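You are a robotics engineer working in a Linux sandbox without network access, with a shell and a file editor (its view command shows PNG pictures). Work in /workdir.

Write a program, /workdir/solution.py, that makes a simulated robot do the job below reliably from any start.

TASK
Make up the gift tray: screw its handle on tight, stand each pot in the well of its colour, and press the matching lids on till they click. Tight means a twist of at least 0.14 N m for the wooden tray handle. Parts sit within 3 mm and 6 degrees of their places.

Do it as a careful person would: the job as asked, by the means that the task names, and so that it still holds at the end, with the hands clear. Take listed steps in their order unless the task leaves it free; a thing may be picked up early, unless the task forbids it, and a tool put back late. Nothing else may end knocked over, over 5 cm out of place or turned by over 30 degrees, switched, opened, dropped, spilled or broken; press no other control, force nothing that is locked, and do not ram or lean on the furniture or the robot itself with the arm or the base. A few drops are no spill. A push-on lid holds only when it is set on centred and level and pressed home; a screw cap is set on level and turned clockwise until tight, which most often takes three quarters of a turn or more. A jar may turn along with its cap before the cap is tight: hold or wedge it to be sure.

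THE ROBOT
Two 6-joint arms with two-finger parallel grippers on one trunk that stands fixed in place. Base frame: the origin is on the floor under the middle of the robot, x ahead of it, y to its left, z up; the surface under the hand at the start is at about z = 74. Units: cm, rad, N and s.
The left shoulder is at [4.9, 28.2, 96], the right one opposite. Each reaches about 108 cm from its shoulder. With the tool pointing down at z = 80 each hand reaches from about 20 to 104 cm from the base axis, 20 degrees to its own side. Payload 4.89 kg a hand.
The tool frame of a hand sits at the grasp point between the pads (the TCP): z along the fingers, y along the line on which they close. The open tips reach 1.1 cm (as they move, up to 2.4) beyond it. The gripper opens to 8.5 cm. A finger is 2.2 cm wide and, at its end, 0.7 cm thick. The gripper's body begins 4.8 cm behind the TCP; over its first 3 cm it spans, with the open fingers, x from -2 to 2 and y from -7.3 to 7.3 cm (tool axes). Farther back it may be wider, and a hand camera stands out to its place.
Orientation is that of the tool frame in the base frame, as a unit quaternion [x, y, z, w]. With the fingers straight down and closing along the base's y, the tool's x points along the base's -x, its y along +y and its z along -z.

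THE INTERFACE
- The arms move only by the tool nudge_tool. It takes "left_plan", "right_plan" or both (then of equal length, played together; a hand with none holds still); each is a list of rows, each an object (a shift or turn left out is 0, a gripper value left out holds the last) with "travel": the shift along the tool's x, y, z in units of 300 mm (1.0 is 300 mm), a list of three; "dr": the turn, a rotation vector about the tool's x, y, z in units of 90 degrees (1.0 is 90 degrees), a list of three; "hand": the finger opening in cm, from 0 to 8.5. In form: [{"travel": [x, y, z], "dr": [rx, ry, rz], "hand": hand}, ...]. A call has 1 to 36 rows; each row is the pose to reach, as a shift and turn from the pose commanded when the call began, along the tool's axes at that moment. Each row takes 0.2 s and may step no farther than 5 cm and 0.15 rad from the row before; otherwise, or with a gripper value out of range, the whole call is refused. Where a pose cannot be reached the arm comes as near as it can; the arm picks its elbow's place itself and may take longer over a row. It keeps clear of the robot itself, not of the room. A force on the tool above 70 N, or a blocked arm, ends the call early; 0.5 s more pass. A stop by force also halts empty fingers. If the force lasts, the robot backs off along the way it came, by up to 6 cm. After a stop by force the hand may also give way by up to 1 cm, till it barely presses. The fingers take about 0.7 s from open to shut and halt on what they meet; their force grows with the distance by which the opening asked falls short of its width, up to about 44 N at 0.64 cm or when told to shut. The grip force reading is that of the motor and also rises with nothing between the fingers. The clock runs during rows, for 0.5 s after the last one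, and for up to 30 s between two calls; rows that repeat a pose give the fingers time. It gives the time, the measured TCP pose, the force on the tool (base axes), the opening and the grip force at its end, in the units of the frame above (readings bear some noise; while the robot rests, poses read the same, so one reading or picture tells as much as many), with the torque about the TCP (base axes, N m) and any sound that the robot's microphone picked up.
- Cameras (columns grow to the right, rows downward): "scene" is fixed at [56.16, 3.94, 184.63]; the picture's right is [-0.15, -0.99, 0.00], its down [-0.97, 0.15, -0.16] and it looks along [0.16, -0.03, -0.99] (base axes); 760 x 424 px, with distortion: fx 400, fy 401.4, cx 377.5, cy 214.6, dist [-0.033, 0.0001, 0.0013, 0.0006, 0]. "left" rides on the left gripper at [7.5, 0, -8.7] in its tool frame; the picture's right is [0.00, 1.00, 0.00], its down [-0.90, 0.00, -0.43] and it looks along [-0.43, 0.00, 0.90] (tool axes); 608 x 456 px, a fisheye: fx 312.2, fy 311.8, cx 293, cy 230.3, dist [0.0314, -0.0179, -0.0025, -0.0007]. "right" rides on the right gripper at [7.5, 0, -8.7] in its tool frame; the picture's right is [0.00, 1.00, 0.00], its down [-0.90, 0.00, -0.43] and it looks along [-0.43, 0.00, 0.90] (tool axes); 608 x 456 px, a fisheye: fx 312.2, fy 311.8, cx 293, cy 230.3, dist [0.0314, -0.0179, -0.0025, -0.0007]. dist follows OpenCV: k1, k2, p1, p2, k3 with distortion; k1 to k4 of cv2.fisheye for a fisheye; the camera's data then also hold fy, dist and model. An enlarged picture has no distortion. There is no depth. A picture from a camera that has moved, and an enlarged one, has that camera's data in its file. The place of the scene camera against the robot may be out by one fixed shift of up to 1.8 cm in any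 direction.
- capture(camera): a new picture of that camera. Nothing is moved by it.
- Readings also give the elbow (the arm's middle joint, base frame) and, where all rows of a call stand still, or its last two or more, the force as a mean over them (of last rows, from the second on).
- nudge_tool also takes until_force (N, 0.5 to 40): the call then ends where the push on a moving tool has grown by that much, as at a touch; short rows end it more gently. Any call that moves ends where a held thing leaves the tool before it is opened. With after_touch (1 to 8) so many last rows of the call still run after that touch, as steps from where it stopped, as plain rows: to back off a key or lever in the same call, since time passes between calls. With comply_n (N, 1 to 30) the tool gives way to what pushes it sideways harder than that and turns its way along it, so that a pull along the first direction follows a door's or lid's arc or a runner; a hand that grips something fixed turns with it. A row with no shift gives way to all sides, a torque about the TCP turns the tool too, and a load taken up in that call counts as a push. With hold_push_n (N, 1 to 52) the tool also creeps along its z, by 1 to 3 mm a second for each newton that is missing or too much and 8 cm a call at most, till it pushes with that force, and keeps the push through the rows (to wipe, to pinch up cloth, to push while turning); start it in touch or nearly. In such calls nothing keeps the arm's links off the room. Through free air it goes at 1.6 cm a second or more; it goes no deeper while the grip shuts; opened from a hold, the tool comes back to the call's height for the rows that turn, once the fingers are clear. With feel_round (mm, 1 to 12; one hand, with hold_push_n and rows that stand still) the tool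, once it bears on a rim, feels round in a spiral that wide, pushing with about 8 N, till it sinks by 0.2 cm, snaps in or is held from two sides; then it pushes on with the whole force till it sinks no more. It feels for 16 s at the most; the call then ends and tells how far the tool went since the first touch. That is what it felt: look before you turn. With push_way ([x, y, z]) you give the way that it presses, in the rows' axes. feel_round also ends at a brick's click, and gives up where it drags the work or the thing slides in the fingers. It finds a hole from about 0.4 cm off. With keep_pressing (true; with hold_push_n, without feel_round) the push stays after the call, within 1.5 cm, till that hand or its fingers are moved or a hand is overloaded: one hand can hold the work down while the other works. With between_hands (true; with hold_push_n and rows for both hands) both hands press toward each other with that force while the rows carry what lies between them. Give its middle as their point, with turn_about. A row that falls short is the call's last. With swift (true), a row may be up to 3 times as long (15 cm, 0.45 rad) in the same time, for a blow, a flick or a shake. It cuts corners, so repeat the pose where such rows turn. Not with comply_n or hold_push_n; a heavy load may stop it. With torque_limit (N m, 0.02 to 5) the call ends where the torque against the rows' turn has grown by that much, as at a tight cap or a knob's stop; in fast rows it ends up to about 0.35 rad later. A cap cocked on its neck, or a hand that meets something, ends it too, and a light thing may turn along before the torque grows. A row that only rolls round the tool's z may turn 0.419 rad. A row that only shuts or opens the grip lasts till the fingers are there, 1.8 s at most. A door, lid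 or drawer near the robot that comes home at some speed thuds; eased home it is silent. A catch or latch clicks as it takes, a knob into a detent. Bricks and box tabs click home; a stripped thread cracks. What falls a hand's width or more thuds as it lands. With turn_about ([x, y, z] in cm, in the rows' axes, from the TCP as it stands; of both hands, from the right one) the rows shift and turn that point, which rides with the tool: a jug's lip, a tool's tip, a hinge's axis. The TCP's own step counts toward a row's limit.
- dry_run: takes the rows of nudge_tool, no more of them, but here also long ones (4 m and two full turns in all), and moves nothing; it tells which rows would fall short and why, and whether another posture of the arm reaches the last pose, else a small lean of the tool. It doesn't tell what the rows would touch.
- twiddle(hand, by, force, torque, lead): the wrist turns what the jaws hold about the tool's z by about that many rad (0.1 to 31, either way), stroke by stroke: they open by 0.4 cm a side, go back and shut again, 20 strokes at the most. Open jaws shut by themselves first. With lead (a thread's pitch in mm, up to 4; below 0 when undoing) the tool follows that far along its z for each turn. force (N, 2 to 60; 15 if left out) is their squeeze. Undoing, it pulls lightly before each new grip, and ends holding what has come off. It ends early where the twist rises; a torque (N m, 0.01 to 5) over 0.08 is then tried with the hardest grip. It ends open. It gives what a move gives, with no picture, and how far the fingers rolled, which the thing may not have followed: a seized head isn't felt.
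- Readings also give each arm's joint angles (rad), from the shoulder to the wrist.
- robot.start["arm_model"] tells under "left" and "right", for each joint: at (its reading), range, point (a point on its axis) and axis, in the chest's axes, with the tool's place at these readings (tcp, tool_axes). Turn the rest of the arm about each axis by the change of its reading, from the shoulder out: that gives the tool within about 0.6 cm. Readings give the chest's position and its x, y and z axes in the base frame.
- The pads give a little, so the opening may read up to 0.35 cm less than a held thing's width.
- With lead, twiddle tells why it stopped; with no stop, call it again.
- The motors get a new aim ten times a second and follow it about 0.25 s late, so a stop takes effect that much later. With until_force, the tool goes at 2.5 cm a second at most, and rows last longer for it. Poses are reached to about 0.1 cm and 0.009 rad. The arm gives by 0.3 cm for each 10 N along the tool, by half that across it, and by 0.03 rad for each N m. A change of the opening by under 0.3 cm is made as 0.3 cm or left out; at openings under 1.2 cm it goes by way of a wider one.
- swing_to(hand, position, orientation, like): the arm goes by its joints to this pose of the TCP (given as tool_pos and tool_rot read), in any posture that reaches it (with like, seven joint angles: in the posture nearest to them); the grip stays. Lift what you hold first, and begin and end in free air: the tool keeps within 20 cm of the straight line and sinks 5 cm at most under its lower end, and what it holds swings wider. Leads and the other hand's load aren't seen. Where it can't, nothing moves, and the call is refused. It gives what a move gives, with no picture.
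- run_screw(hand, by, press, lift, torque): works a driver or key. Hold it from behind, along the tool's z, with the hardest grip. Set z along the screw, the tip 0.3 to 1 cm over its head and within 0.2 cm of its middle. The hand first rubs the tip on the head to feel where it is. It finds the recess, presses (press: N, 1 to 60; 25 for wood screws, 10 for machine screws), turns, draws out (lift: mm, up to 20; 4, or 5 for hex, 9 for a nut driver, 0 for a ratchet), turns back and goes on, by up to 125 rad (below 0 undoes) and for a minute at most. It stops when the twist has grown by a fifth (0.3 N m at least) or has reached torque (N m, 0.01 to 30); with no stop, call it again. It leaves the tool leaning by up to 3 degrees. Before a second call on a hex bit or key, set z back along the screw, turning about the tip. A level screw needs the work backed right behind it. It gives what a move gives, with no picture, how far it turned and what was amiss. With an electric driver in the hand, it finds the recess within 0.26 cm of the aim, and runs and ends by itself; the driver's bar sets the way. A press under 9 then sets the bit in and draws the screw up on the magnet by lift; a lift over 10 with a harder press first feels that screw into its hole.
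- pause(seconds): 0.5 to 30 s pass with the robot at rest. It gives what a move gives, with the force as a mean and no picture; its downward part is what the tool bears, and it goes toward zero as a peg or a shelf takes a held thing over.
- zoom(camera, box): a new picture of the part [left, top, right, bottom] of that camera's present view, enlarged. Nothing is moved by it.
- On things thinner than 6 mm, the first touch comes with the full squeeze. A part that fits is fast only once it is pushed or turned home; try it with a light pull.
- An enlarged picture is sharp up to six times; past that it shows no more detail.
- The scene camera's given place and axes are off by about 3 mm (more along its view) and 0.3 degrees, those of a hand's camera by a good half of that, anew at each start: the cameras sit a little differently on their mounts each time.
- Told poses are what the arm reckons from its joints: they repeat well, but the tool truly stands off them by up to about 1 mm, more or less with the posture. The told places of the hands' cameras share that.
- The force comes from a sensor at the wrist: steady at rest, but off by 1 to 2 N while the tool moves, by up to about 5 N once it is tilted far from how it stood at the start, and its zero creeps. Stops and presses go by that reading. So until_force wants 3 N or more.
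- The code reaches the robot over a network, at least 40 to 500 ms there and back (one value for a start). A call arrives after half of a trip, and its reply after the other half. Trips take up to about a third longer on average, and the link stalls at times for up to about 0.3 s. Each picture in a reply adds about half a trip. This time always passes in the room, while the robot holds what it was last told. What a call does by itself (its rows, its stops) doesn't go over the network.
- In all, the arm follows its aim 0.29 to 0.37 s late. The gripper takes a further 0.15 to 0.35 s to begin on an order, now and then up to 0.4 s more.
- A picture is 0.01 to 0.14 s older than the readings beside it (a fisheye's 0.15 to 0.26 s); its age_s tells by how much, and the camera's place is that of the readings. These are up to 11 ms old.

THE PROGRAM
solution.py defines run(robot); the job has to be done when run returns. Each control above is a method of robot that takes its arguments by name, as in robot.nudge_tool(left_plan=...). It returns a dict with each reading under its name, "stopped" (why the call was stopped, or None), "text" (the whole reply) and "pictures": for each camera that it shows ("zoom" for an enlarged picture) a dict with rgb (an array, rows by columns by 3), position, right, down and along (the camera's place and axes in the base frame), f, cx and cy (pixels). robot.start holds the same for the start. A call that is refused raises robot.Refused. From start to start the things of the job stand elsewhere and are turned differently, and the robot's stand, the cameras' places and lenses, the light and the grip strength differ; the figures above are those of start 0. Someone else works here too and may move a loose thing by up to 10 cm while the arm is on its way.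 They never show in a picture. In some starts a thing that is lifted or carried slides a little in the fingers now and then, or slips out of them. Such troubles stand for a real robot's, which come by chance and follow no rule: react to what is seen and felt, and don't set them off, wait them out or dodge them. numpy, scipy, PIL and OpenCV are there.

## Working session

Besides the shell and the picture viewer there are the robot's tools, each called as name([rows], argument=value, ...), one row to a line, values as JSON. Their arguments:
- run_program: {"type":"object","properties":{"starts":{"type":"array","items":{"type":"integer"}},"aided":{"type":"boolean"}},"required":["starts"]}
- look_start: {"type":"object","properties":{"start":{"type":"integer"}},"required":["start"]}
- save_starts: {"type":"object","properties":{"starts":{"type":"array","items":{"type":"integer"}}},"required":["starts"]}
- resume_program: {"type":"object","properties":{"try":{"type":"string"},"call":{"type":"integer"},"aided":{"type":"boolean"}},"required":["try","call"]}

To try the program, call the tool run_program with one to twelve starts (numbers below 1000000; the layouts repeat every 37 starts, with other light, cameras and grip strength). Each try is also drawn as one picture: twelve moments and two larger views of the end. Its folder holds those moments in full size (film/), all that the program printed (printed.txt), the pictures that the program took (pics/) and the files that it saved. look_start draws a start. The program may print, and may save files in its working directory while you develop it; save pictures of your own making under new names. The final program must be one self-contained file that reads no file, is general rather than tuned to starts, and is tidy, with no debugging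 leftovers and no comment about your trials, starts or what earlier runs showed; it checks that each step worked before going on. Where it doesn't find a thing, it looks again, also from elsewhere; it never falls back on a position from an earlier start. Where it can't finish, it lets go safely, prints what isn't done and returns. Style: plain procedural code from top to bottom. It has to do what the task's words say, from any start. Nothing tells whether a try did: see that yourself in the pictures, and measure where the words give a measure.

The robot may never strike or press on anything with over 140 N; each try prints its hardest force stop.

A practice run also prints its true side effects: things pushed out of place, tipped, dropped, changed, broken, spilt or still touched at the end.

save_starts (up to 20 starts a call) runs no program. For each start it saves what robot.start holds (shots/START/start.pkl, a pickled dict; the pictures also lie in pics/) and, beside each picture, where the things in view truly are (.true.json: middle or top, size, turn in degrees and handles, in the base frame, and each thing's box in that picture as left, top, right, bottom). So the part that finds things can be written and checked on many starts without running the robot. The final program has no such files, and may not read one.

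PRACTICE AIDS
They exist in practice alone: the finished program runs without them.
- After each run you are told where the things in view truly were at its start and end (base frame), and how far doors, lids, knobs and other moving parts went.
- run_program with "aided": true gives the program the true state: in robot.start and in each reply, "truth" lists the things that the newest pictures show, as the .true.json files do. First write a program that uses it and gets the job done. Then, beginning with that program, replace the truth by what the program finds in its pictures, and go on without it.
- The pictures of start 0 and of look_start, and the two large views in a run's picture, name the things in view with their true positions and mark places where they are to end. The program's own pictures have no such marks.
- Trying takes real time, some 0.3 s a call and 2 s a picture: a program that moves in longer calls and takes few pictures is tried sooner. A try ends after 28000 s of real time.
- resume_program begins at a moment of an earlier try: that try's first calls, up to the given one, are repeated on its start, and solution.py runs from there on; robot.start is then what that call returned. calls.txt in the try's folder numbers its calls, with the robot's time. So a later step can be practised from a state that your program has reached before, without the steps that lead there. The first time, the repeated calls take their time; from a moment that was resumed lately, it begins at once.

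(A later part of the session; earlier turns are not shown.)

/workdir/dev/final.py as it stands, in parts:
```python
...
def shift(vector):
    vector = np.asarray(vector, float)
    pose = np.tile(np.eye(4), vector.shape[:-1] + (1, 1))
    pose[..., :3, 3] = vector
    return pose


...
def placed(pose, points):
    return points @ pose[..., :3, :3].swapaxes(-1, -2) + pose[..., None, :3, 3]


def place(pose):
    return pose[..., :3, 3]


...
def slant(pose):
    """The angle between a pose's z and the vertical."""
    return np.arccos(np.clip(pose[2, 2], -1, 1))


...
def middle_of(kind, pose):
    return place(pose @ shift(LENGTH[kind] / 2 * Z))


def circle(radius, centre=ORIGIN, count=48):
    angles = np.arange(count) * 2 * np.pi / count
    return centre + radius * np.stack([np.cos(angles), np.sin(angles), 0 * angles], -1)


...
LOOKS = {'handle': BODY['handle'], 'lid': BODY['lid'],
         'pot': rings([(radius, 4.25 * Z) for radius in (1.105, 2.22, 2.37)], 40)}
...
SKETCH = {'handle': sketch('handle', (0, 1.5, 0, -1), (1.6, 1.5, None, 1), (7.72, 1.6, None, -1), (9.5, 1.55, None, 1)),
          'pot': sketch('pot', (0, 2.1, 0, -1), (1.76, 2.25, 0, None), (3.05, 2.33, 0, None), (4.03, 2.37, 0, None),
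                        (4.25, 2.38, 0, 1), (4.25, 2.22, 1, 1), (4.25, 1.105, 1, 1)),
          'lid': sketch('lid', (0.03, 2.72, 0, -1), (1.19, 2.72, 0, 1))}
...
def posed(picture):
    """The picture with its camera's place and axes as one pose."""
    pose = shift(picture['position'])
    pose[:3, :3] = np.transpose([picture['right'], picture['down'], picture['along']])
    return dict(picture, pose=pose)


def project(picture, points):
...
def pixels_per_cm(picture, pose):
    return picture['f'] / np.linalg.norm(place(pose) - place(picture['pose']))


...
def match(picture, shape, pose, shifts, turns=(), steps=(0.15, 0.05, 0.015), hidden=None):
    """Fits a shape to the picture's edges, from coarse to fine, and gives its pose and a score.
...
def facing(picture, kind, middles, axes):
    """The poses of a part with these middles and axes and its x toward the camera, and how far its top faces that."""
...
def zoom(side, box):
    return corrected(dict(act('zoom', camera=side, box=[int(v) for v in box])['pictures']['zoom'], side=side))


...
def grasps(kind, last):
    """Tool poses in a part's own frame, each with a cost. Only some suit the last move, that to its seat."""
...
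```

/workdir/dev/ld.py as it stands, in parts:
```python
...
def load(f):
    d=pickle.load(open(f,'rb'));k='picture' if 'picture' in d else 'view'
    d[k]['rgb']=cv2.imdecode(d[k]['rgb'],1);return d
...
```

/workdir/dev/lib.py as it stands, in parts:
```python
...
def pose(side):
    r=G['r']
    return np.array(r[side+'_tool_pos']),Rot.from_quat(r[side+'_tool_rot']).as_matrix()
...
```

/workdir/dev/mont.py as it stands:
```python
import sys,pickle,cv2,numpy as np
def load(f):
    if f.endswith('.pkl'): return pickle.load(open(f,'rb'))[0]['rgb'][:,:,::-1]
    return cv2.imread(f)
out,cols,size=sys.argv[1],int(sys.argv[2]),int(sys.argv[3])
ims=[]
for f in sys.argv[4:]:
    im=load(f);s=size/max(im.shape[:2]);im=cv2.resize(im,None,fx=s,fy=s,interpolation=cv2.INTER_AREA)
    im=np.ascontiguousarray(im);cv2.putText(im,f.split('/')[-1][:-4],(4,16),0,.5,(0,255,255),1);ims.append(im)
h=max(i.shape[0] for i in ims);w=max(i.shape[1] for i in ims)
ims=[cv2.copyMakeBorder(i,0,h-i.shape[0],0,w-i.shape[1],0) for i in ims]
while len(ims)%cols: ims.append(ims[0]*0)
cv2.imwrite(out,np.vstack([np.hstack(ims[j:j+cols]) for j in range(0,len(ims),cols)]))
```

```bash
cd /workdir && cat dev/ends.py && python dev/ends.py 037 && ls ends_037_* && ls runs/037_start31 && grep -c twiddle runs/037_start*/calls.txt && head -5 runs/037_start31/calls.txt
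```

```text
import sys,glob,cv2,numpy as np
run=sys.argv[1]; tiles=[]
for d in sorted(glob.glob('runs/%s_start*'%run)):
    f=sorted(glob.glob(d+'/film/*.png'))[-1]; im=cv2.imread(f)
    hsv=cv2.cvtColor(im,cv2.COLOR_BGR2HSV)
    first=cv2.imread(sorted(glob.glob(d+'/film/*.png'))[0])
    h,w=im.shape[:2]
    c=im[int(h*.12):int(h*.78),int(w*.24):int(w*.78)]
    c=cv2.resize(c,None,fx=640/c.shape[1],fy=640/c.shape[1],interpolation=cv2.INTER_CUBIC)
    c=np.clip(255*(c/255.)**0.7,0,255).astype(np.uint8)
    cv2.putText(c,d[-7:],(5,20),0,0.7,(0,255,255),2); tiles.append(c)
H=min(t.shape[0] for t in tiles); tiles=[t[:H] for t in tiles]
for k in range(0,len(tiles),6):
    T=tiles[k:k+6]
    while len(T)%3: T.append(0*T[0])
    cv2.imwrite('ends_%s_%d.jpg'%(run,k//6),np.vstack([np.hstack(T[i:i+3]) for i in range(0,len(T),3)]),[1,92])
print(im.shape)
(400, 640, 3)
ends_037_0.jpg
ends_037_1.jpg
calls.txt
film
film.png
pics
printed.txt
solution.py
runs/037_start100/calls.txt:4
runs/037_start101/calls.txt:4
runs/037_start30/calls.txt:4
runs/037_start31/calls.txt:4
runs/037_start32/calls.txt:4
runs/037_start33/calls.txt:4
runs/037_start34/calls.txt:4
runs/037_start35/calls.txt:4
runs/037_start36/calls.txt:4
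runs/037_start65/calls.txt:4
1 2.4 s nudge_tool
2 5.7 s nudge_tool
3 7.2 s nudge_tool
4 12.3 s nudge_tool
5 13.4 s nudge_tool
```

View /workdir/ends_037_0.jpg

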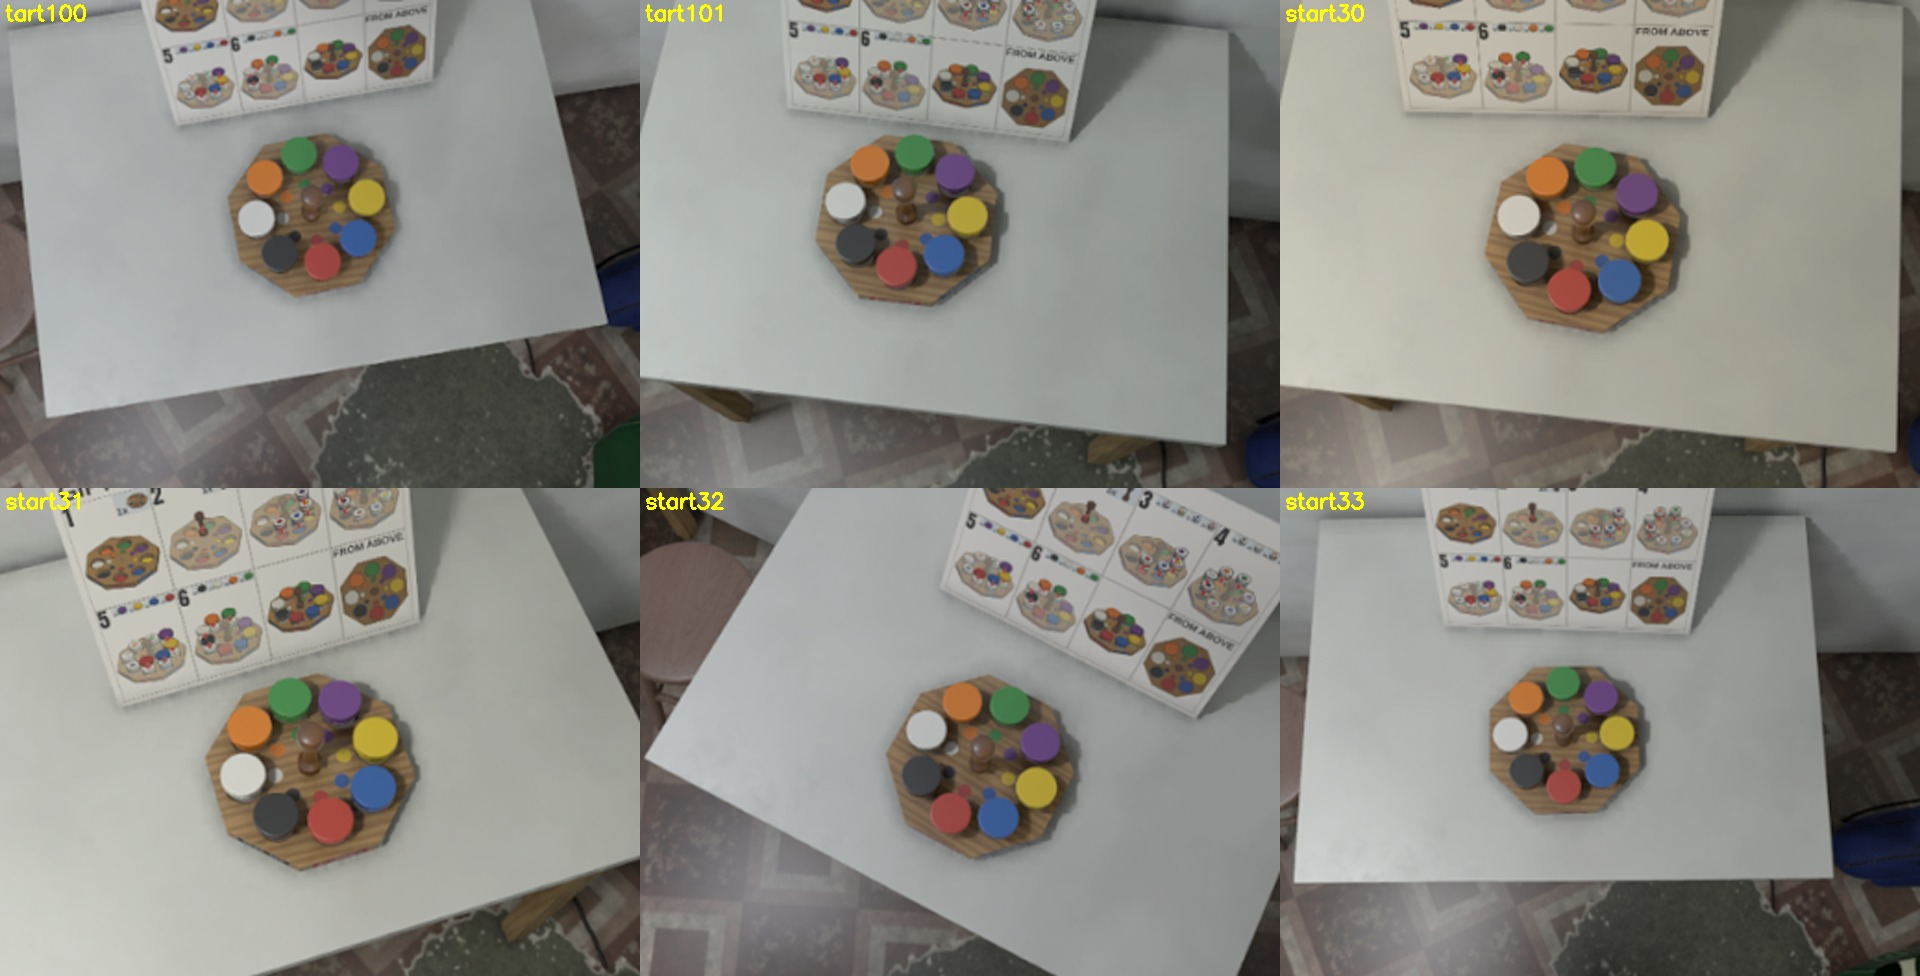

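View /workdir/ends_037_1.jpg

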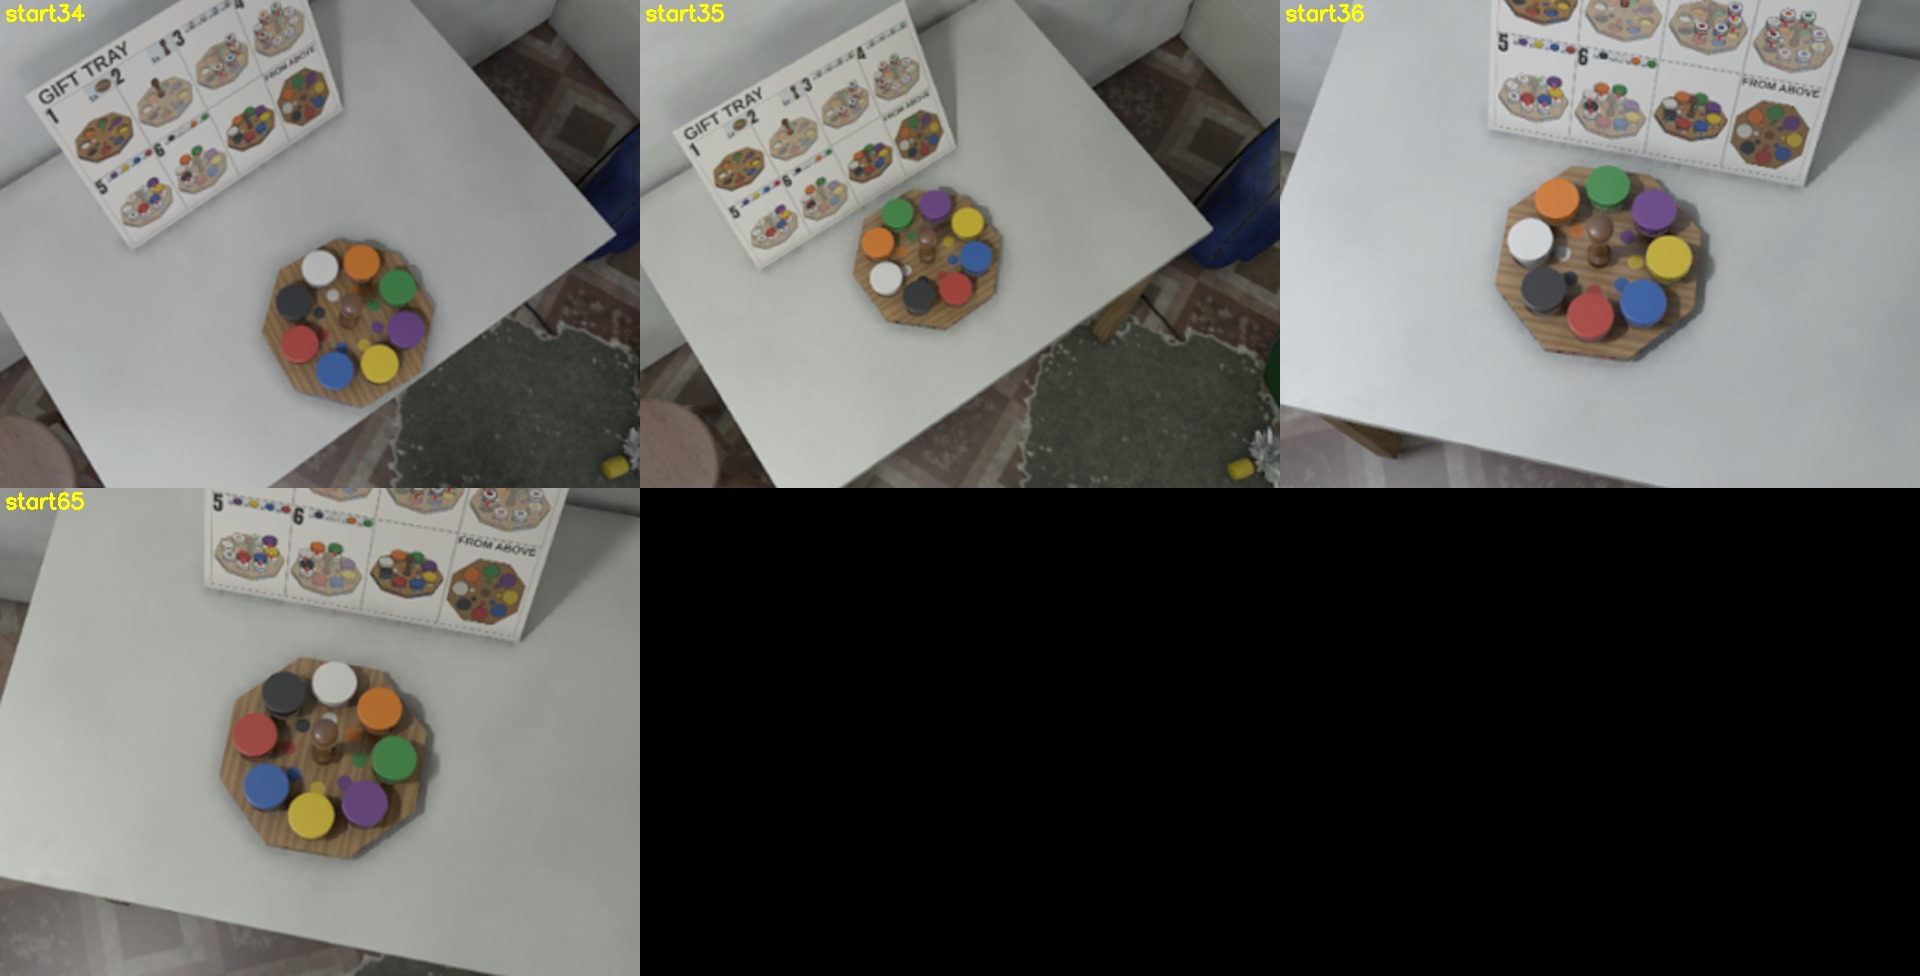

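View /workdir/runs/037_start31/film.png

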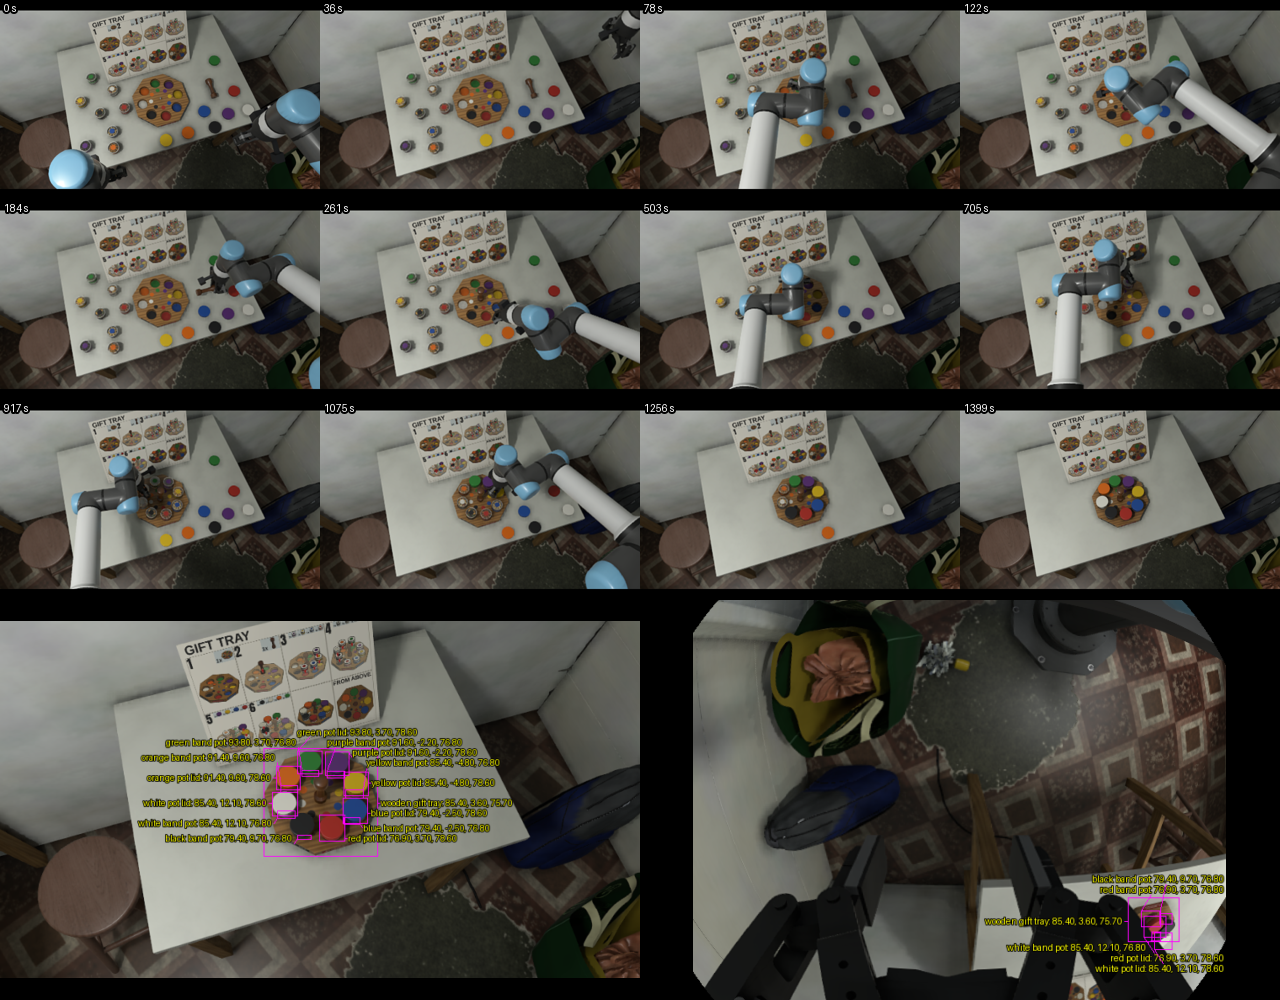

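```bash
cd /workdir/runs/037_start31 && awk '$2>370 && $2<760' calls.txt | awk '{printf "%s:%s:%s  ", $1,$2,substr($4,1,1)} END{print ""}'; ls pics | wc -l; python - <<'E'
import glob,json
for f in sorted(glob.glob('pics/*.json')):
    j=json.load(open(f))
    n=int(f.split('/')[1].split('_')[0])
    if 60<n<260: print(f, [round(v,2) for v in j['position']], [round(v,2) for v in j['along']], round(j['f']))
E
```

```text
122:380.9:t  123:405.3:t  124:418.6:t  125:420.5:n  126:421.9:n  127:428.0:n  128:429.1:n  129:430.4:n  130:432.7:n  131:437.8:n  132:438.9:n  133:444.2:n  134:446.4:n  135:448.1:n  136:448.3:z  137:449.7:n  138:453.0:n  139:453.3:z  140:456.0:n  141:457.7:n  142:463.0:n  143:465.5:n  144:466.6:n  145:466.9:z  146:468.8:n  147:470.1:n  148:473.0:n  149:474.3:n  150:474.6:z  151:476.6:n  152:477.6:n  153:480.4:n  154:481.7:n  155:482.9:n  156:483.2:z  157:485.1:n  158:488.0:n  159:489.3:n  160:490.4:n  161:490.7:z  162:492.7:n  163:495.5:n  164:496.8:n  165:497.9:n  166:498.2:z  167:500.1:n  168:502.9:n  169:504.2:n  170:505.3:n  171:505.6:z  172:507.5:n  173:510.3:n  174:511.6:n  175:512.7:n  176:513.0:z  177:514.9:n  178:517.8:n  179:519.6:n  180:524.9:n  181:526.4:n  182:530.3:n  183:532.4:n  184:533.7:n  185:538.0:n  186:539.1:n  187:541.4:n  188:543.6:n  189:548.5:n  190:548.8:z  191:549.2:z  192:551.7:n  193:552.8:n  194:553.1:z  195:553.5:z  196:556.0:n  197:556.2:z  198:556.7:z  199:562.2:n  200:563.5:n  201:565.6:n  202:570.7:n  203:571.0:z  204:571.5:z  205:573.7:n  206:574.0:z  207:574.5:z  208:577.0:n  209:578.1:n  210:578.4:z  211:578.9:z  212:584.3:n  213:585.6:n  214:586.7:n  215:597.0:n  216:601.3:n  217:602.4:n  218:602.7:z  219:606.5:n  220:606.8:z  221:612.2:n  222:613.7:n  223:614.0:z  224:632.3:n  225:633.4:n  226:635.3:n  227:635.6:z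  228:637.0:n  229:639.8:n  230:640.1:z  231:642.4:n  232:644.1:n  233:649.4:n  234:651.4:n  235:651.7:z  236:653.8:n  237:657.3:n  238:659.2:n  239:660.5:n  240:660.8:z  241:663.5:n  242:667.6:n  243:669.1:n  244:669.4:z  245:670.7:n  246:674.0:n  247:674.4:z  248:676.7:n  249:678.6:n  250:684.0:n  251:689.3:n  252:691.8:n  253:692.0:z  254:694.0:n  255:695.1:n  256:698.6:n  257:700.6:n  258:702.0:n  259:702.2:z  260:705.0:n  261:709.1:n  262:710.2:n  263:711.7:n  264:712.0:z  265:713.3:n  266:716.6:n  267:716.9:z  268:719.8:n  269:722.9:n  270:728.2:n  271:733.5:n  272:738.8:n  273:740.3:n  274:740.6:z  275:742.5:n  276:743.6:n  277:747.1:n  278:749.0:n  279:750.3:n  280:750.6:z  281:757.3:n  282:758.6:n  
254
pics/065_zoom.json [78.05, -0.84, 97.73] [0.37, 0.22, -0.9] 698
pics/068_zoom.json [79.28, -5.29, 95.42] [0.16, 0.58, -0.8] 637
pics/070_zoom.json [90.8, -3.76, 96.21] [-0.46, 0.35, -0.81] 624
pics/074_zoom.json [75.65, 1.68, 95.75] [0.64, 0.01, -0.77] 618
pics/077_zoom.json [81.05, 11.89, 96.06] [0.15, -0.59, -0.79] 623
pics/082_zoom.json [79.44, -21.92, 102.67] [0.43, 0.06, -0.9] 478
pics/085_zoom.json [78.6, -34.45, 99.03] [0.18, 0.71, -0.68] 475
pics/088_zoom.json [75.17, -10.09, 98.99] [0.37, -0.63, -0.68] 476
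pics/094_zoom.json [79.89, -21.08, 90.66] [0.44, -0.02, -0.9] 619
pics/097_zoom.json [79.85, -21.2, 85.67] [0.44, -0.02, -0.9] 467
pics/111_zoom.json [77.48, -18.09, 102.63] [0.43, 0.06, -0.9] 478
pics/113_zoom.json [76.45, -30.45, 99.1] [0.2, 0.7, -0.69] 477
pics/117_zoom.json [73.59, -6.04, 98.97] [0.35, -0.64, -0.68] 477
pics/122_zoom.json [82.25, -20.65, 93.8] [-0.0, 0.16, -0.99] 734
pics/125_zoom.json [82.3, -20.62, 88.26] [-0.0, 0.16, -0.99] 543
pics/131_zoom.json [73.48, 7.74, 88.09] [0.93, -0.34, -0.16] 416
pics/135_zoom.json [73.13, 6.86, 84.6] [0.95, -0.27, -0.17] 547
pics/138_zoom.json [70.04, 7.75, 86.87] [0.95, -0.27, -0.17] 670
pics/149_zoom.json [80.81, 9.33, 98.94] [0.27, -0.34, -0.9] 416
pics/171_zoom.json [94.8, 34.5, 88.8] [0.71, -0.2, -0.67] 959
pics/175_zoom.json [94.89, 34.69, 83.72] [0.71, -0.2, -0.68] 815
pics/181_zoom.json [84.64, 8.55, 87.04] [0.64, -0.35, -0.68] 213
pics/186_zoom.json [82.96, 7.62, 87.55] [0.69, -0.25, -0.68] 327
pics/193_zoom.json [82.85, 7.6, 87.55] [0.69, -0.25, -0.68] 329
pics/198_zoom.json [82.97, 7.61, 87.7] [0.69, -0.25, -0.68] 330
pics/203_zoom.json [83.11, 7.56, 87.66] [0.69, -0.25, -0.68] 329
pics/209_zoom.json [82.92, 7.55, 87.52] [0.69, -0.24, -0.68] 326
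pics/214_zoom.json [82.95, 7.69, 87.52] [0.69, -0.25, -0.68] 326
pics/229_zoom.json [78.88, 42.04, 113.05] [-0.01, 0.43, -0.9] 395
pics/230_zoom.json [78.88, 42.04, 113.0] [-0.01, 0.43, -0.9] 397
pics/233_zoom.json [80.18, 22.78, 111.0] [0.0, 0.43, -0.9] 395
pics/234_zoom.json [80.18, 22.78, 111.0] [0.0, 0.43, -0.9] 397
pics/236_zoom.json [80.56, 4.47, 112.68] [0.01, 0.43, -0.9] 395
pics/237_zoom.json [80.54, 4.44, 112.7] [0.01, 0.43, -0.9] 397
pics/243_zoom.json [80.14, -39.9, 111.96] [-0.0, -0.43, -0.9] 395
pics/244_zoom.json [80.13, -39.91, 111.96] [-0.0, -0.43, -0.9] 397
pics/246_zoom.json [81.19, -22.8, 112.8] [0.0, -0.43, -0.9] 395
pics/247_zoom.json [81.18, -22.82, 112.81] [0.0, -0.43, -0.9] 397
pics/250_zoom.json [80.67, -3.81, 113.07] [0.0, -0.43, -0.9] 395
pics/251_zoom.json [80.67, -3.81, 113.08] [0.0, -0.43, -0.9] 397
pics/259_zoom.json [67.69, 19.13, 103.0] [0.43, -0.06, -0.9] 480
```

```bash
cd /workdir/runs/037_start31/pics && python ../../../dev/mont.py /workdir/tmp_a.jpg 4 480 171_zoom.png 175_zoom.png 181_zoom.png 186_zoom.png 193_zoom.png 203_zoom.png 214_zoom.png 259_zoom.png; ls | sed -n '95,130p' | tr '\n' ' '
```

```text
214_zoom.json 214_zoom.png 229_zoom.json 229_zoom.png 230_zoom.json 230_zoom.png 233_zoom.json 233_zoom.png 234_zoom.json 234_zoom.png 236_zoom.json 236_zoom.png 237_zoom.json 237_zoom.png 243_zoom.json 243_zoom.png 244_zoom.json 244_zoom.png 246_zoom.json 246_zoom.png 247_zoom.json 247_zoom.png 250_zoom.json 250_zoom.png 251_zoom.json 251_zoom.png 259_zoom.json 259_zoom.png 261_zoom.json 261_zoom.png 264_zoom.json 264_zoom.png 269_zoom.json 269_zoom.png 272_zoom.json 272_zoom.png 
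```

View /workdir/tmp_a.jpg

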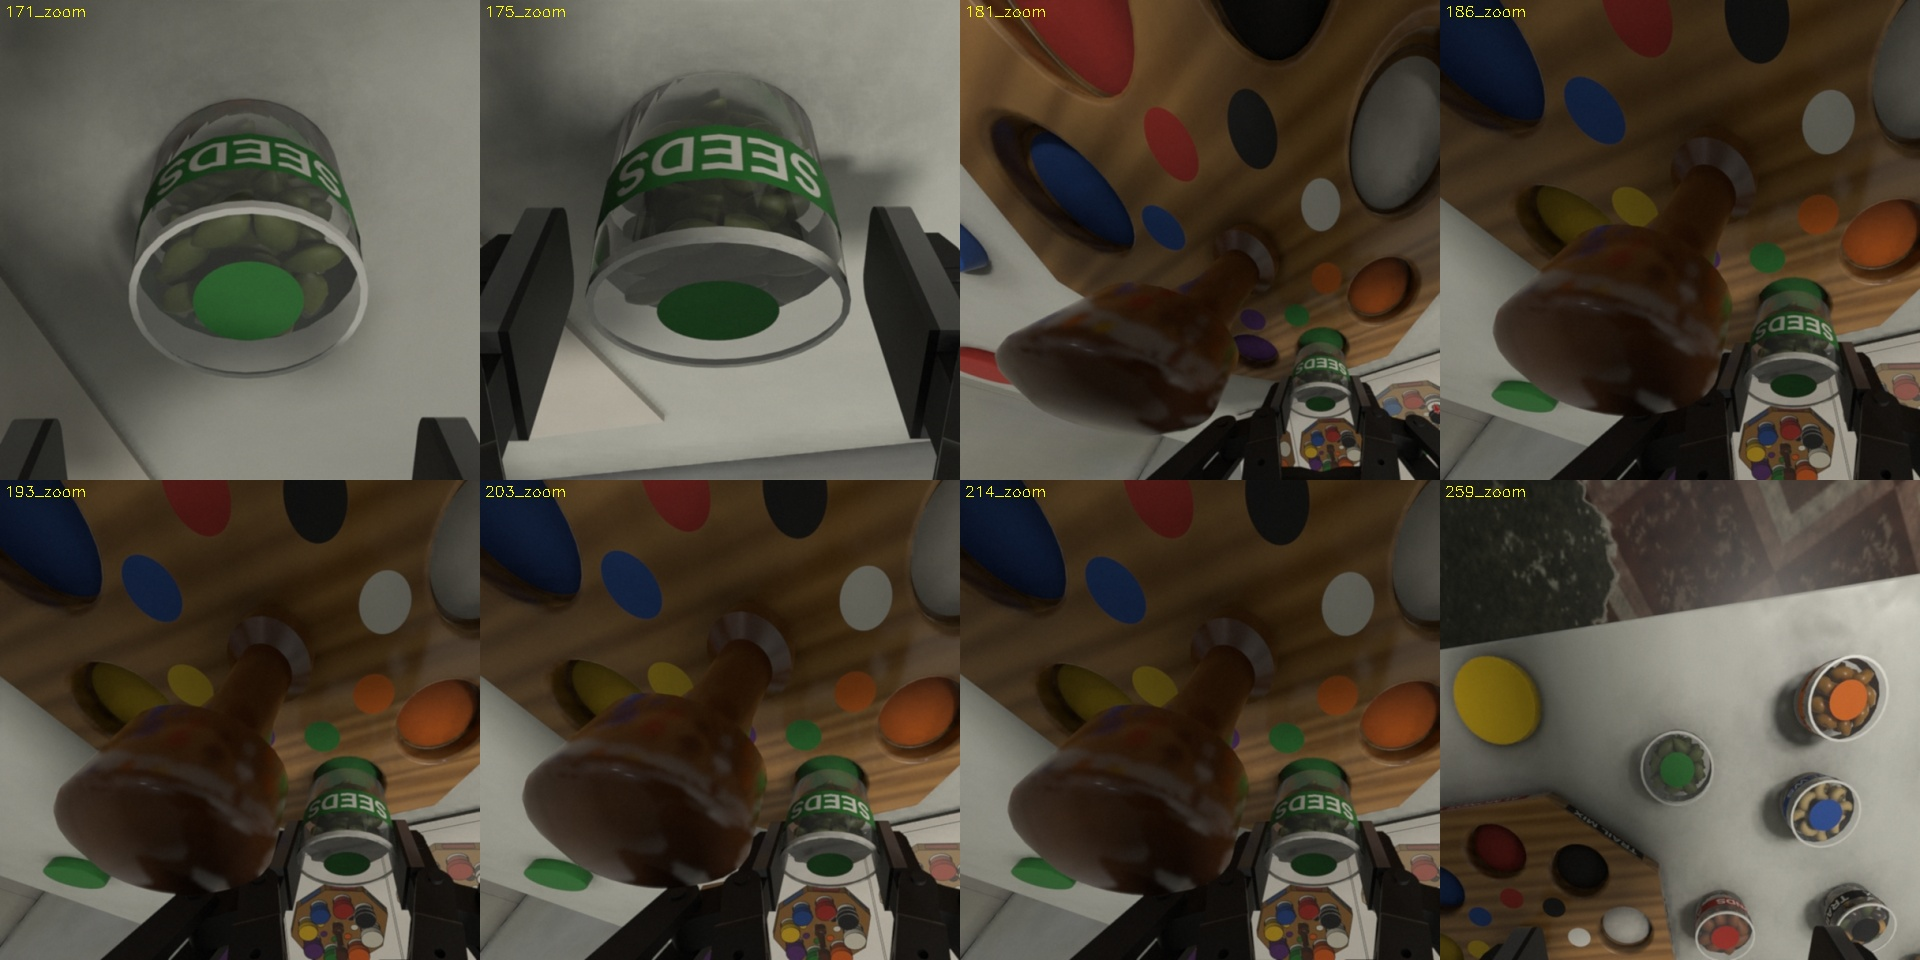

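```bash
cd /workdir && cat > solution.py <<'E'
import numpy as np, cv2
from scipy.spatial.transform import Rotation as R
def show(tag, r):
    print(tag, r['left_tool_pos'], r['left_tool_rot'], 'F', r['left_contact_force'], 'T', r['left_torque'], 'gap', r['left_finger_gap'], r.get('stopped'))
def run(robot):
    r = robot.start; show('start', r)
    M = R.from_quat(r['left_tool_rot']).as_matrix()
    r = robot.pause(seconds=1); show('rest', r)
    plan = [{'travel': (M.T @ np.array([0, 0, -d]) / 30).tolist()} for d in np.arange(0.2, 3.4, 0.2)]
    r = robot.nudge_tool(left_plan=plan, until_force=4); show('down', r)
    r = robot.pause(seconds=1); show('rest', r)
    plan = [{'travel': (M.T @ np.array([0, 0, -d]) / 30).tolist()} for d in np.arange(0.1, 0.4, 0.1)]
    r = robot.nudge_tool(left_plan=plan, until_force=10); show('down', r)
    r = robot.pause(seconds=1); show('rest', r)
    p = robot.capture(camera='left')['pictures']['left']; cv2.imwrite('left.png', p['rgb'][:, :, ::-1])
    # a side view with the other hand
    pos = np.array(r['right_tool_pos']); Q = R.from_quat(r['right_tool_rot'])
    goalR = R.from_euler('z', np.pi / 2) * R.from_euler('y', np.pi) * R.from_euler('y', -0.75)
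    r = robot.swing_to(hand='right', position=[84, -13, 86], orientation=goalR.as_quat().tolist())
    print(r['right_tool_pos'], r['right_tool_rot'])
    p = robot.capture(camera='right')['pictures']['right']; cv2.imwrite('right.png', p['rgb'][:, :, ::-1])
    p = robot.zoom(camera='right', box=[150, 60, 450, 360])['pictures']['zoom']; cv2.imwrite('rightz.png', p['rgb'][:, :, ::-1])
E
```

```text
(no output)
```

resume_program(try="037_start31", call=147)

```text
start 31: the program ran to its end; ended at 485 s after 9 calls; force stops 0; side effects: gift pot green is still touched; picture: runs/038_start31/film.png
truly, at the start (base frame, cm): wooden gift tray middle [85.5, 3.5, 75.7], turned -90.0 degrees; red band pot middle [85.5, 20.4, 76.1], turned -154.0 degrees; blue band pot middle [76.4, 28.0, 76.1], turned 81.0 degrees; yellow band pot middle [94.3, 38.8, 76.1], turned -28.0 degrees; purple band pot middle [73.5, 40.2, 76.1], turned -4.0 degrees; green band pot middle [105.0, 31.8, 76.1], turned 73.0 degrees; orange band pot middle [69.4, 29.1, 76.1], turned 89.0 degrees; white band pot middle [95.9, 23.6, 76.1], turned -143.0 degrees; black band pot middle [86.2, 31.4, 76.1], turned 5.0 degrees; red pot lid middle [79.7, -31.6, 74.6], turned 16.0 degrees; blue pot lid middle [74.3, -14.1, 74.6], turned 65.0 degrees; yellow pot lid middle [66.6, 6.7, 74.6], turned -30.0 degrees; purple pot lid middle [70.0, -24.2, 74.6], turned 56.0 degrees; green pot lid middle [98.2, -29.0, 74.6], turned 55.0 degrees; orange pot lid middle [67.0, -3.5, 74.6], turned -17.0 degrees; white pot lid middle [68.9, -33.8, 74.6], turned -156.0 degrees
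truly, at the end (base frame, cm): wooden gift tray middle [85.4, 3.6, 75.7], turned -90.0 degrees; red band pot middle [85.5, 20.4, 76.1], turned -154.0 degrees; blue band pot middle [76.4, 28.0, 76.1], turned 81.0 degrees; yellow band pot middle [94.3, 38.8, 76.1], turned -28.0 degrees; purple band pot middle [73.5, 40.2, 76.1], turned -4.0 degrees; green band pot middle [93.0, 4.0, 78.1], turned 69.0 degrees; orange band pot middle [69.4, 29.1, 76.1], turned 89.0 degrees; white band pot middle [95.9, 23.6, 76.1], turned -143.0 degrees; black band pot middle [86.2, 31.4, 76.1], turned 5.0 degrees; red pot lid middle [79.7, -31.6, 74.6], turned 16.0 degrees; blue pot lid middle [74.3, -14.1, 74.6], turned 65.0 degrees; yellow pot lid middle [66.6, 6.7, 74.6], turned -30.0 degrees; purple pot lid middle [70.0, -24.2, 74.6], turned 56.0 degrees; green pot lid middle [98.2, -29.0, 74.6], turned 55.0 degrees; orange pot lid middle [67.0, -3.5, 74.6], turned -17.0 degrees; white pot lid middle [68.9, -33.8, 74.6], turned -156.0 degrees
start [92.67, 4.1, 82.17] [0.169, 0.967, -0.032, 0.187] F [-0.3, 0.4, -0.6] T [-0.04, -0.07, -0.01] gap 4.44 None
rest [92.67, 4.11, 82.17] [0.169, 0.967, -0.033, 0.187] F [-0.2, 0.1, -0.6] T [0.0, -0.05, 0.01] gap 4.44 None
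down [92.67, 4.11, 80.35] [0.169, 0.967, -0.033, 0.187] F [0.1, 0.2, 0.8] T [0.02, 0.0, 0.01] gap 4.44 stopped in row 11 (left hand): the force on the tool changed by as much as was asked; the commanded pose now lies on the row's line, as far along as the tool got
rest [92.67, 4.1, 80.35] [0.169, 0.967, -0.033, 0.187] F [-0.3, 0.1, -0.2] T [-0.01, -0.06, 0.03] gap 4.44 None
down [92.68, 4.1, 80.34] [0.168, 0.967, -0.033, 0.187] F [-0.8, 0.6, 6.2] T [-0.03, 0.09, 0.0] gap 4.44 None
rest [92.68, 4.1, 80.34] [0.168, 0.967, -0.033, 0.187] F [-0.8, 0.5, 6.4] T [-0.03, 0.07, 0.01] gap 4.44 None
[83.97, -13.04, 85.99] [0.658, -0.658, -0.26, -0.258]
```

```bash
cd /workdir && cp dev/final.py solution.py && cat dev/refit.py | head -40; cat runs/037_start31/pics/181_zoom.json; echo; ls runs/*/m*_see_load.pk | wc -l; ls -d runs/0[2-3]* | sed 's/_start.*//' | uniq -c; nproc; df -h . | tail -1
```

```text
import sys,pickle,numpy as np,cv2
sys.path.insert(0,'/workdir/dev'); import final as F
from multiprocessing import Pool
def one(f):
    d=pickle.load(open(f,'rb')); F.things.clear(); F.things.update(d['things']); F.state.update(d['state'],random=np.random.default_rng(1))
    pics=[dict(p,rgb=cv2.imdecode(p['rgb'],1)) for p in d['pics']]
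    pose,score=F.fit_anyhow(pics,d['tint'],d['kind'],d['point'])
    return '%s %s was %.2f %s sl %.0f | now %.2f %s sl %.0f'%(f[-26:],d['part'][1],d['score'],np.round(F.middle_of(d['kind'],d['pose']),1),np.degrees(F.slant(d['pose'])),score,np.round(F.middle_of(d['kind'],pose),1),np.degrees(F.slant(pose)))
for l in Pool(4).map(one,sys.argv[1:]): print(l)
{"position": [84.64, 8.55, 87.04], "right": [0.4728, 0.8812, -0.0053], "down": [0.6036, -0.3194, 0.7305], "along": [0.642, -0.3485, -0.6829], "f": 213.2, "cx": 457.0, "cy": 457.0, "age_s": 0.17}
3951
      2 runs/020
      1 runs/021
      1 runs/022
      1 runs/023
      2 runs/024
      6 runs/025
     10 runs/026
      2 runs/027
      8 runs/028
      8 runs/029
      6 runs/030
      1 runs/031
      1 runs/032
      8 runs/033
     10 runs/034
      4 runs/035
      6 runs/036
     10 runs/037
      1 runs/038
2
/dev/vda        252G   17G   65G  21% /
```

```bash
cd /workdir && cat > dev/load31.py <<'E'
import sys,json,cv2,numpy as np
sys.path.insert(0,'/workdir/dev'); import final as F
from final import *
d='runs/037_start31/pics/'
def pic(n):
    j=json.load(open(d+n+'.json')); j['rgb']=cv2.imread(d+n+'.png')[:,:,::-1].copy(); return posed(j)
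mount=shift([7.5,0,-8.7]); s,c=0.4305,0.9026
mount[:3,:3]=np.transpose([[0,1,0],[-c,0,-s],[-s,0,c]])
grasp=grasps('pot',True)[5][0]; held=np.linalg.inv(grasp)
tiles=[]
for n in ['181_zoom','186_zoom','214_zoom']:
    p=pic(n); hand=p['pose']@np.linalg.inv(mount); pose=hand@held
    print(n,'tcp',place(hand).round(2),'pot',place(pose).round(2),pose[:3,2].round(3))
    x,y,z=hand[:3,:3].T
    front,above=facing(p,'pot',middle_of('pot',pose),pose[:3,2]); print('above',above, 'px/cm',pixels_per_cm(p,pose))
    strokes,marks=SKETCH['pot']
    for name,shape in (('rings',LOOKS['pot']),('sketch',placed(np.linalg.inv(pose)@front,strokes[(marks==0)|(marks*above>0.2)]))):
        sq=held[1,:3]; shape=shape-(1-(4.44+0.08)/4.74)*np.multiply.outer(shape@sq,sq)
        sl=[(x,1.1),(y,.1),(z,1.1)]
        fits=[match(p,shape,pose,[(x,.05),(y,.1)],steps=(.05,.015)),match(p,shape,pose,sl),match(p,shape,pose,sl,[(y,.3)])]
        print(' ',name,[(round(sc,2),(middle_of('pot',f)-middle_of('pot',pose)).round(2).tolist(),round(np.degrees(slant(f)))) for f,sc in fits])
        im=np.ascontiguousarray((255*(p['rgb'][:,:,::-1]/255.)**.6).astype(np.uint8))
        u0=project(p,middle_of('pot',pose)); r=int(4*pixels_per_cm(p,pose)); k=450/(2*r)
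        im=cv2.warpAffine(im,np.array([[k,0,-k*(u0[0]-r)],[0,k,-k*(u0[1]-r)]]),(450,450),flags=cv2.INTER_CUBIC)
        for (f,_),col in zip(fits[::2],((0,255,255),(255,0,255))):
            for u in project(p,placed(f,shape[:,0])): cv2.circle(im,tuple(((u-u0+r)*k).astype(int).tolist()),2,col,-1)
        tiles.append(im)
cv2.imwrite('tmp_a.jpg',np.vstack([np.hstack(tiles[0::2]),np.hstack(tiles[1::2])]))
E
python dev/load31.py
```

```text
181_zoom tcp [93.58  3.72 81.68] pot [95.86  2.48 78.46] [-0.604  0.328  0.726]
above [0.96750975] px/cm 13.871418590007435
  rings [(0.17, [-0.11, -0.14, -0.01], 43), (0.28, [0.75, -0.42, -0.88], 43), (0.34, [0.19, -0.14, -1.21], 20)]
  sketch [(0.22, [0.16, 0.06, 0.04], 43), (0.27, [-0.17, 0.05, -1.08], 43), (0.29, [-0.07, -0.01, -1.26], 41)]
186_zoom tcp [92.56  4.17 82.27] pot [95.03  3.29 79.07] [-0.653  0.234  0.721]
above [0.96747544] px/cm 21.282249918741464
  rings [(0.19, [-0.05, -0.1, -0.01], 44), (0.24, [0.72, -0.28, -0.79], 44), (0.29, [-0.09, -0.02, -0.95], 24)]
  sketch [(0.25, [0.02, 0.1, -0.01], 44), (0.25, [1.07, -0.4, -0.81], 44), (0.28, [-0.35, 0.04, -1.01], 41)]
214_zoom tcp [92.55  4.27 82.22] pot [95.    3.38 79.01] [-0.65   0.235  0.723]
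above [0.96757345] px/cm 21.215489644797568
  rings [(0.18, [-0.01, -0.15, 0.02], 44), (0.24, [0.75, -0.29, -0.82], 44), (0.28, [-0.09, -0.03, -0.93], 24)]
  sketch [(0.25, [0.1, 0.1, 0.02], 44), (0.23, [0.96, -0.35, -0.7], 44), (0.31, [-0.79, 0.22, -0.39], 36)]
```

View /workdir/tmp_a.jpg

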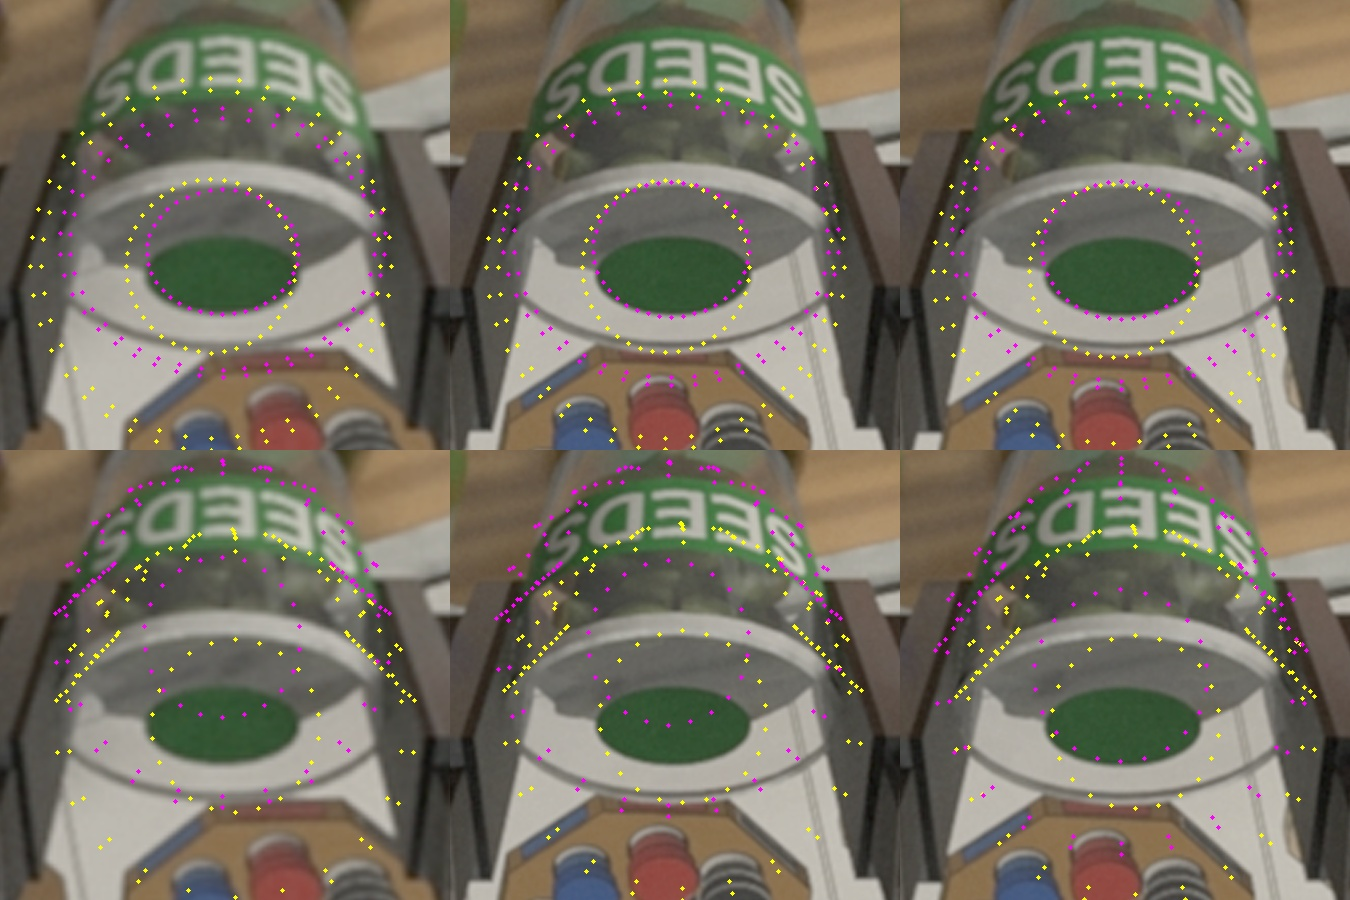

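```bash
cd /workdir && sed -i 's/True)\[5\]\[0\]/True)[6][0]/' dev/load31.py && python dev/load31.py
```

```text
181_zoom tcp [93.58  3.72 81.68] pot [93.83  3.57 77.56] [ 0.011 -0.     1.   ]
above [0.56675461] px/cm 15.107774147252421
  rings [(0.12, [-0.12, 0.02, -0.05], 1), (0.63, [0.93, -0.56, -1.14], 1), (0.64, [0.59, -0.4, -0.96], 2)]
  sketch [(0.21, [-0.17, -0.09, -0.04], 1), (0.48, [0.49, -0.33, -0.9], 1), (0.5, [0.4, -0.26, -0.87], 2)]
186_zoom tcp [92.56  4.17 82.27] pot [92.87  4.07 78.15] [ 0.002 -0.002  1.   ]
above [0.56664713] px/cm 23.179540141728317
  rings [(0.1, [-0.12, 0.01, -0.05], 1), (0.6, [0.72, -0.29, -0.93], 1), (0.62, [0.61, -0.25, -0.91], 1)]
  sketch [(0.19, [-0.12, 0.02, -0.05], 1), (0.49, [0.34, -0.17, -0.72], 1), (0.5, [0.26, -0.14, -0.68], 1)]
214_zoom tcp [92.55  4.27 82.22] pot [92.83  4.13 78.09] [0.007 0.005 1.   ]
above [0.56676247] px/cm 23.10658370091927
  rings [(0.11, [-0.17, -0.13, -0.05], 1), (0.6, [0.74, -0.31, -0.94], 1), (0.62, [0.65, -0.27, -0.94], 1)]
  sketch [(0.19, [-0.12, -0.11, -0.03], 1), (0.49, [0.19, -0.14, -0.59], 1), (0.5, [0.21, -0.13, -0.65], 2)]
```

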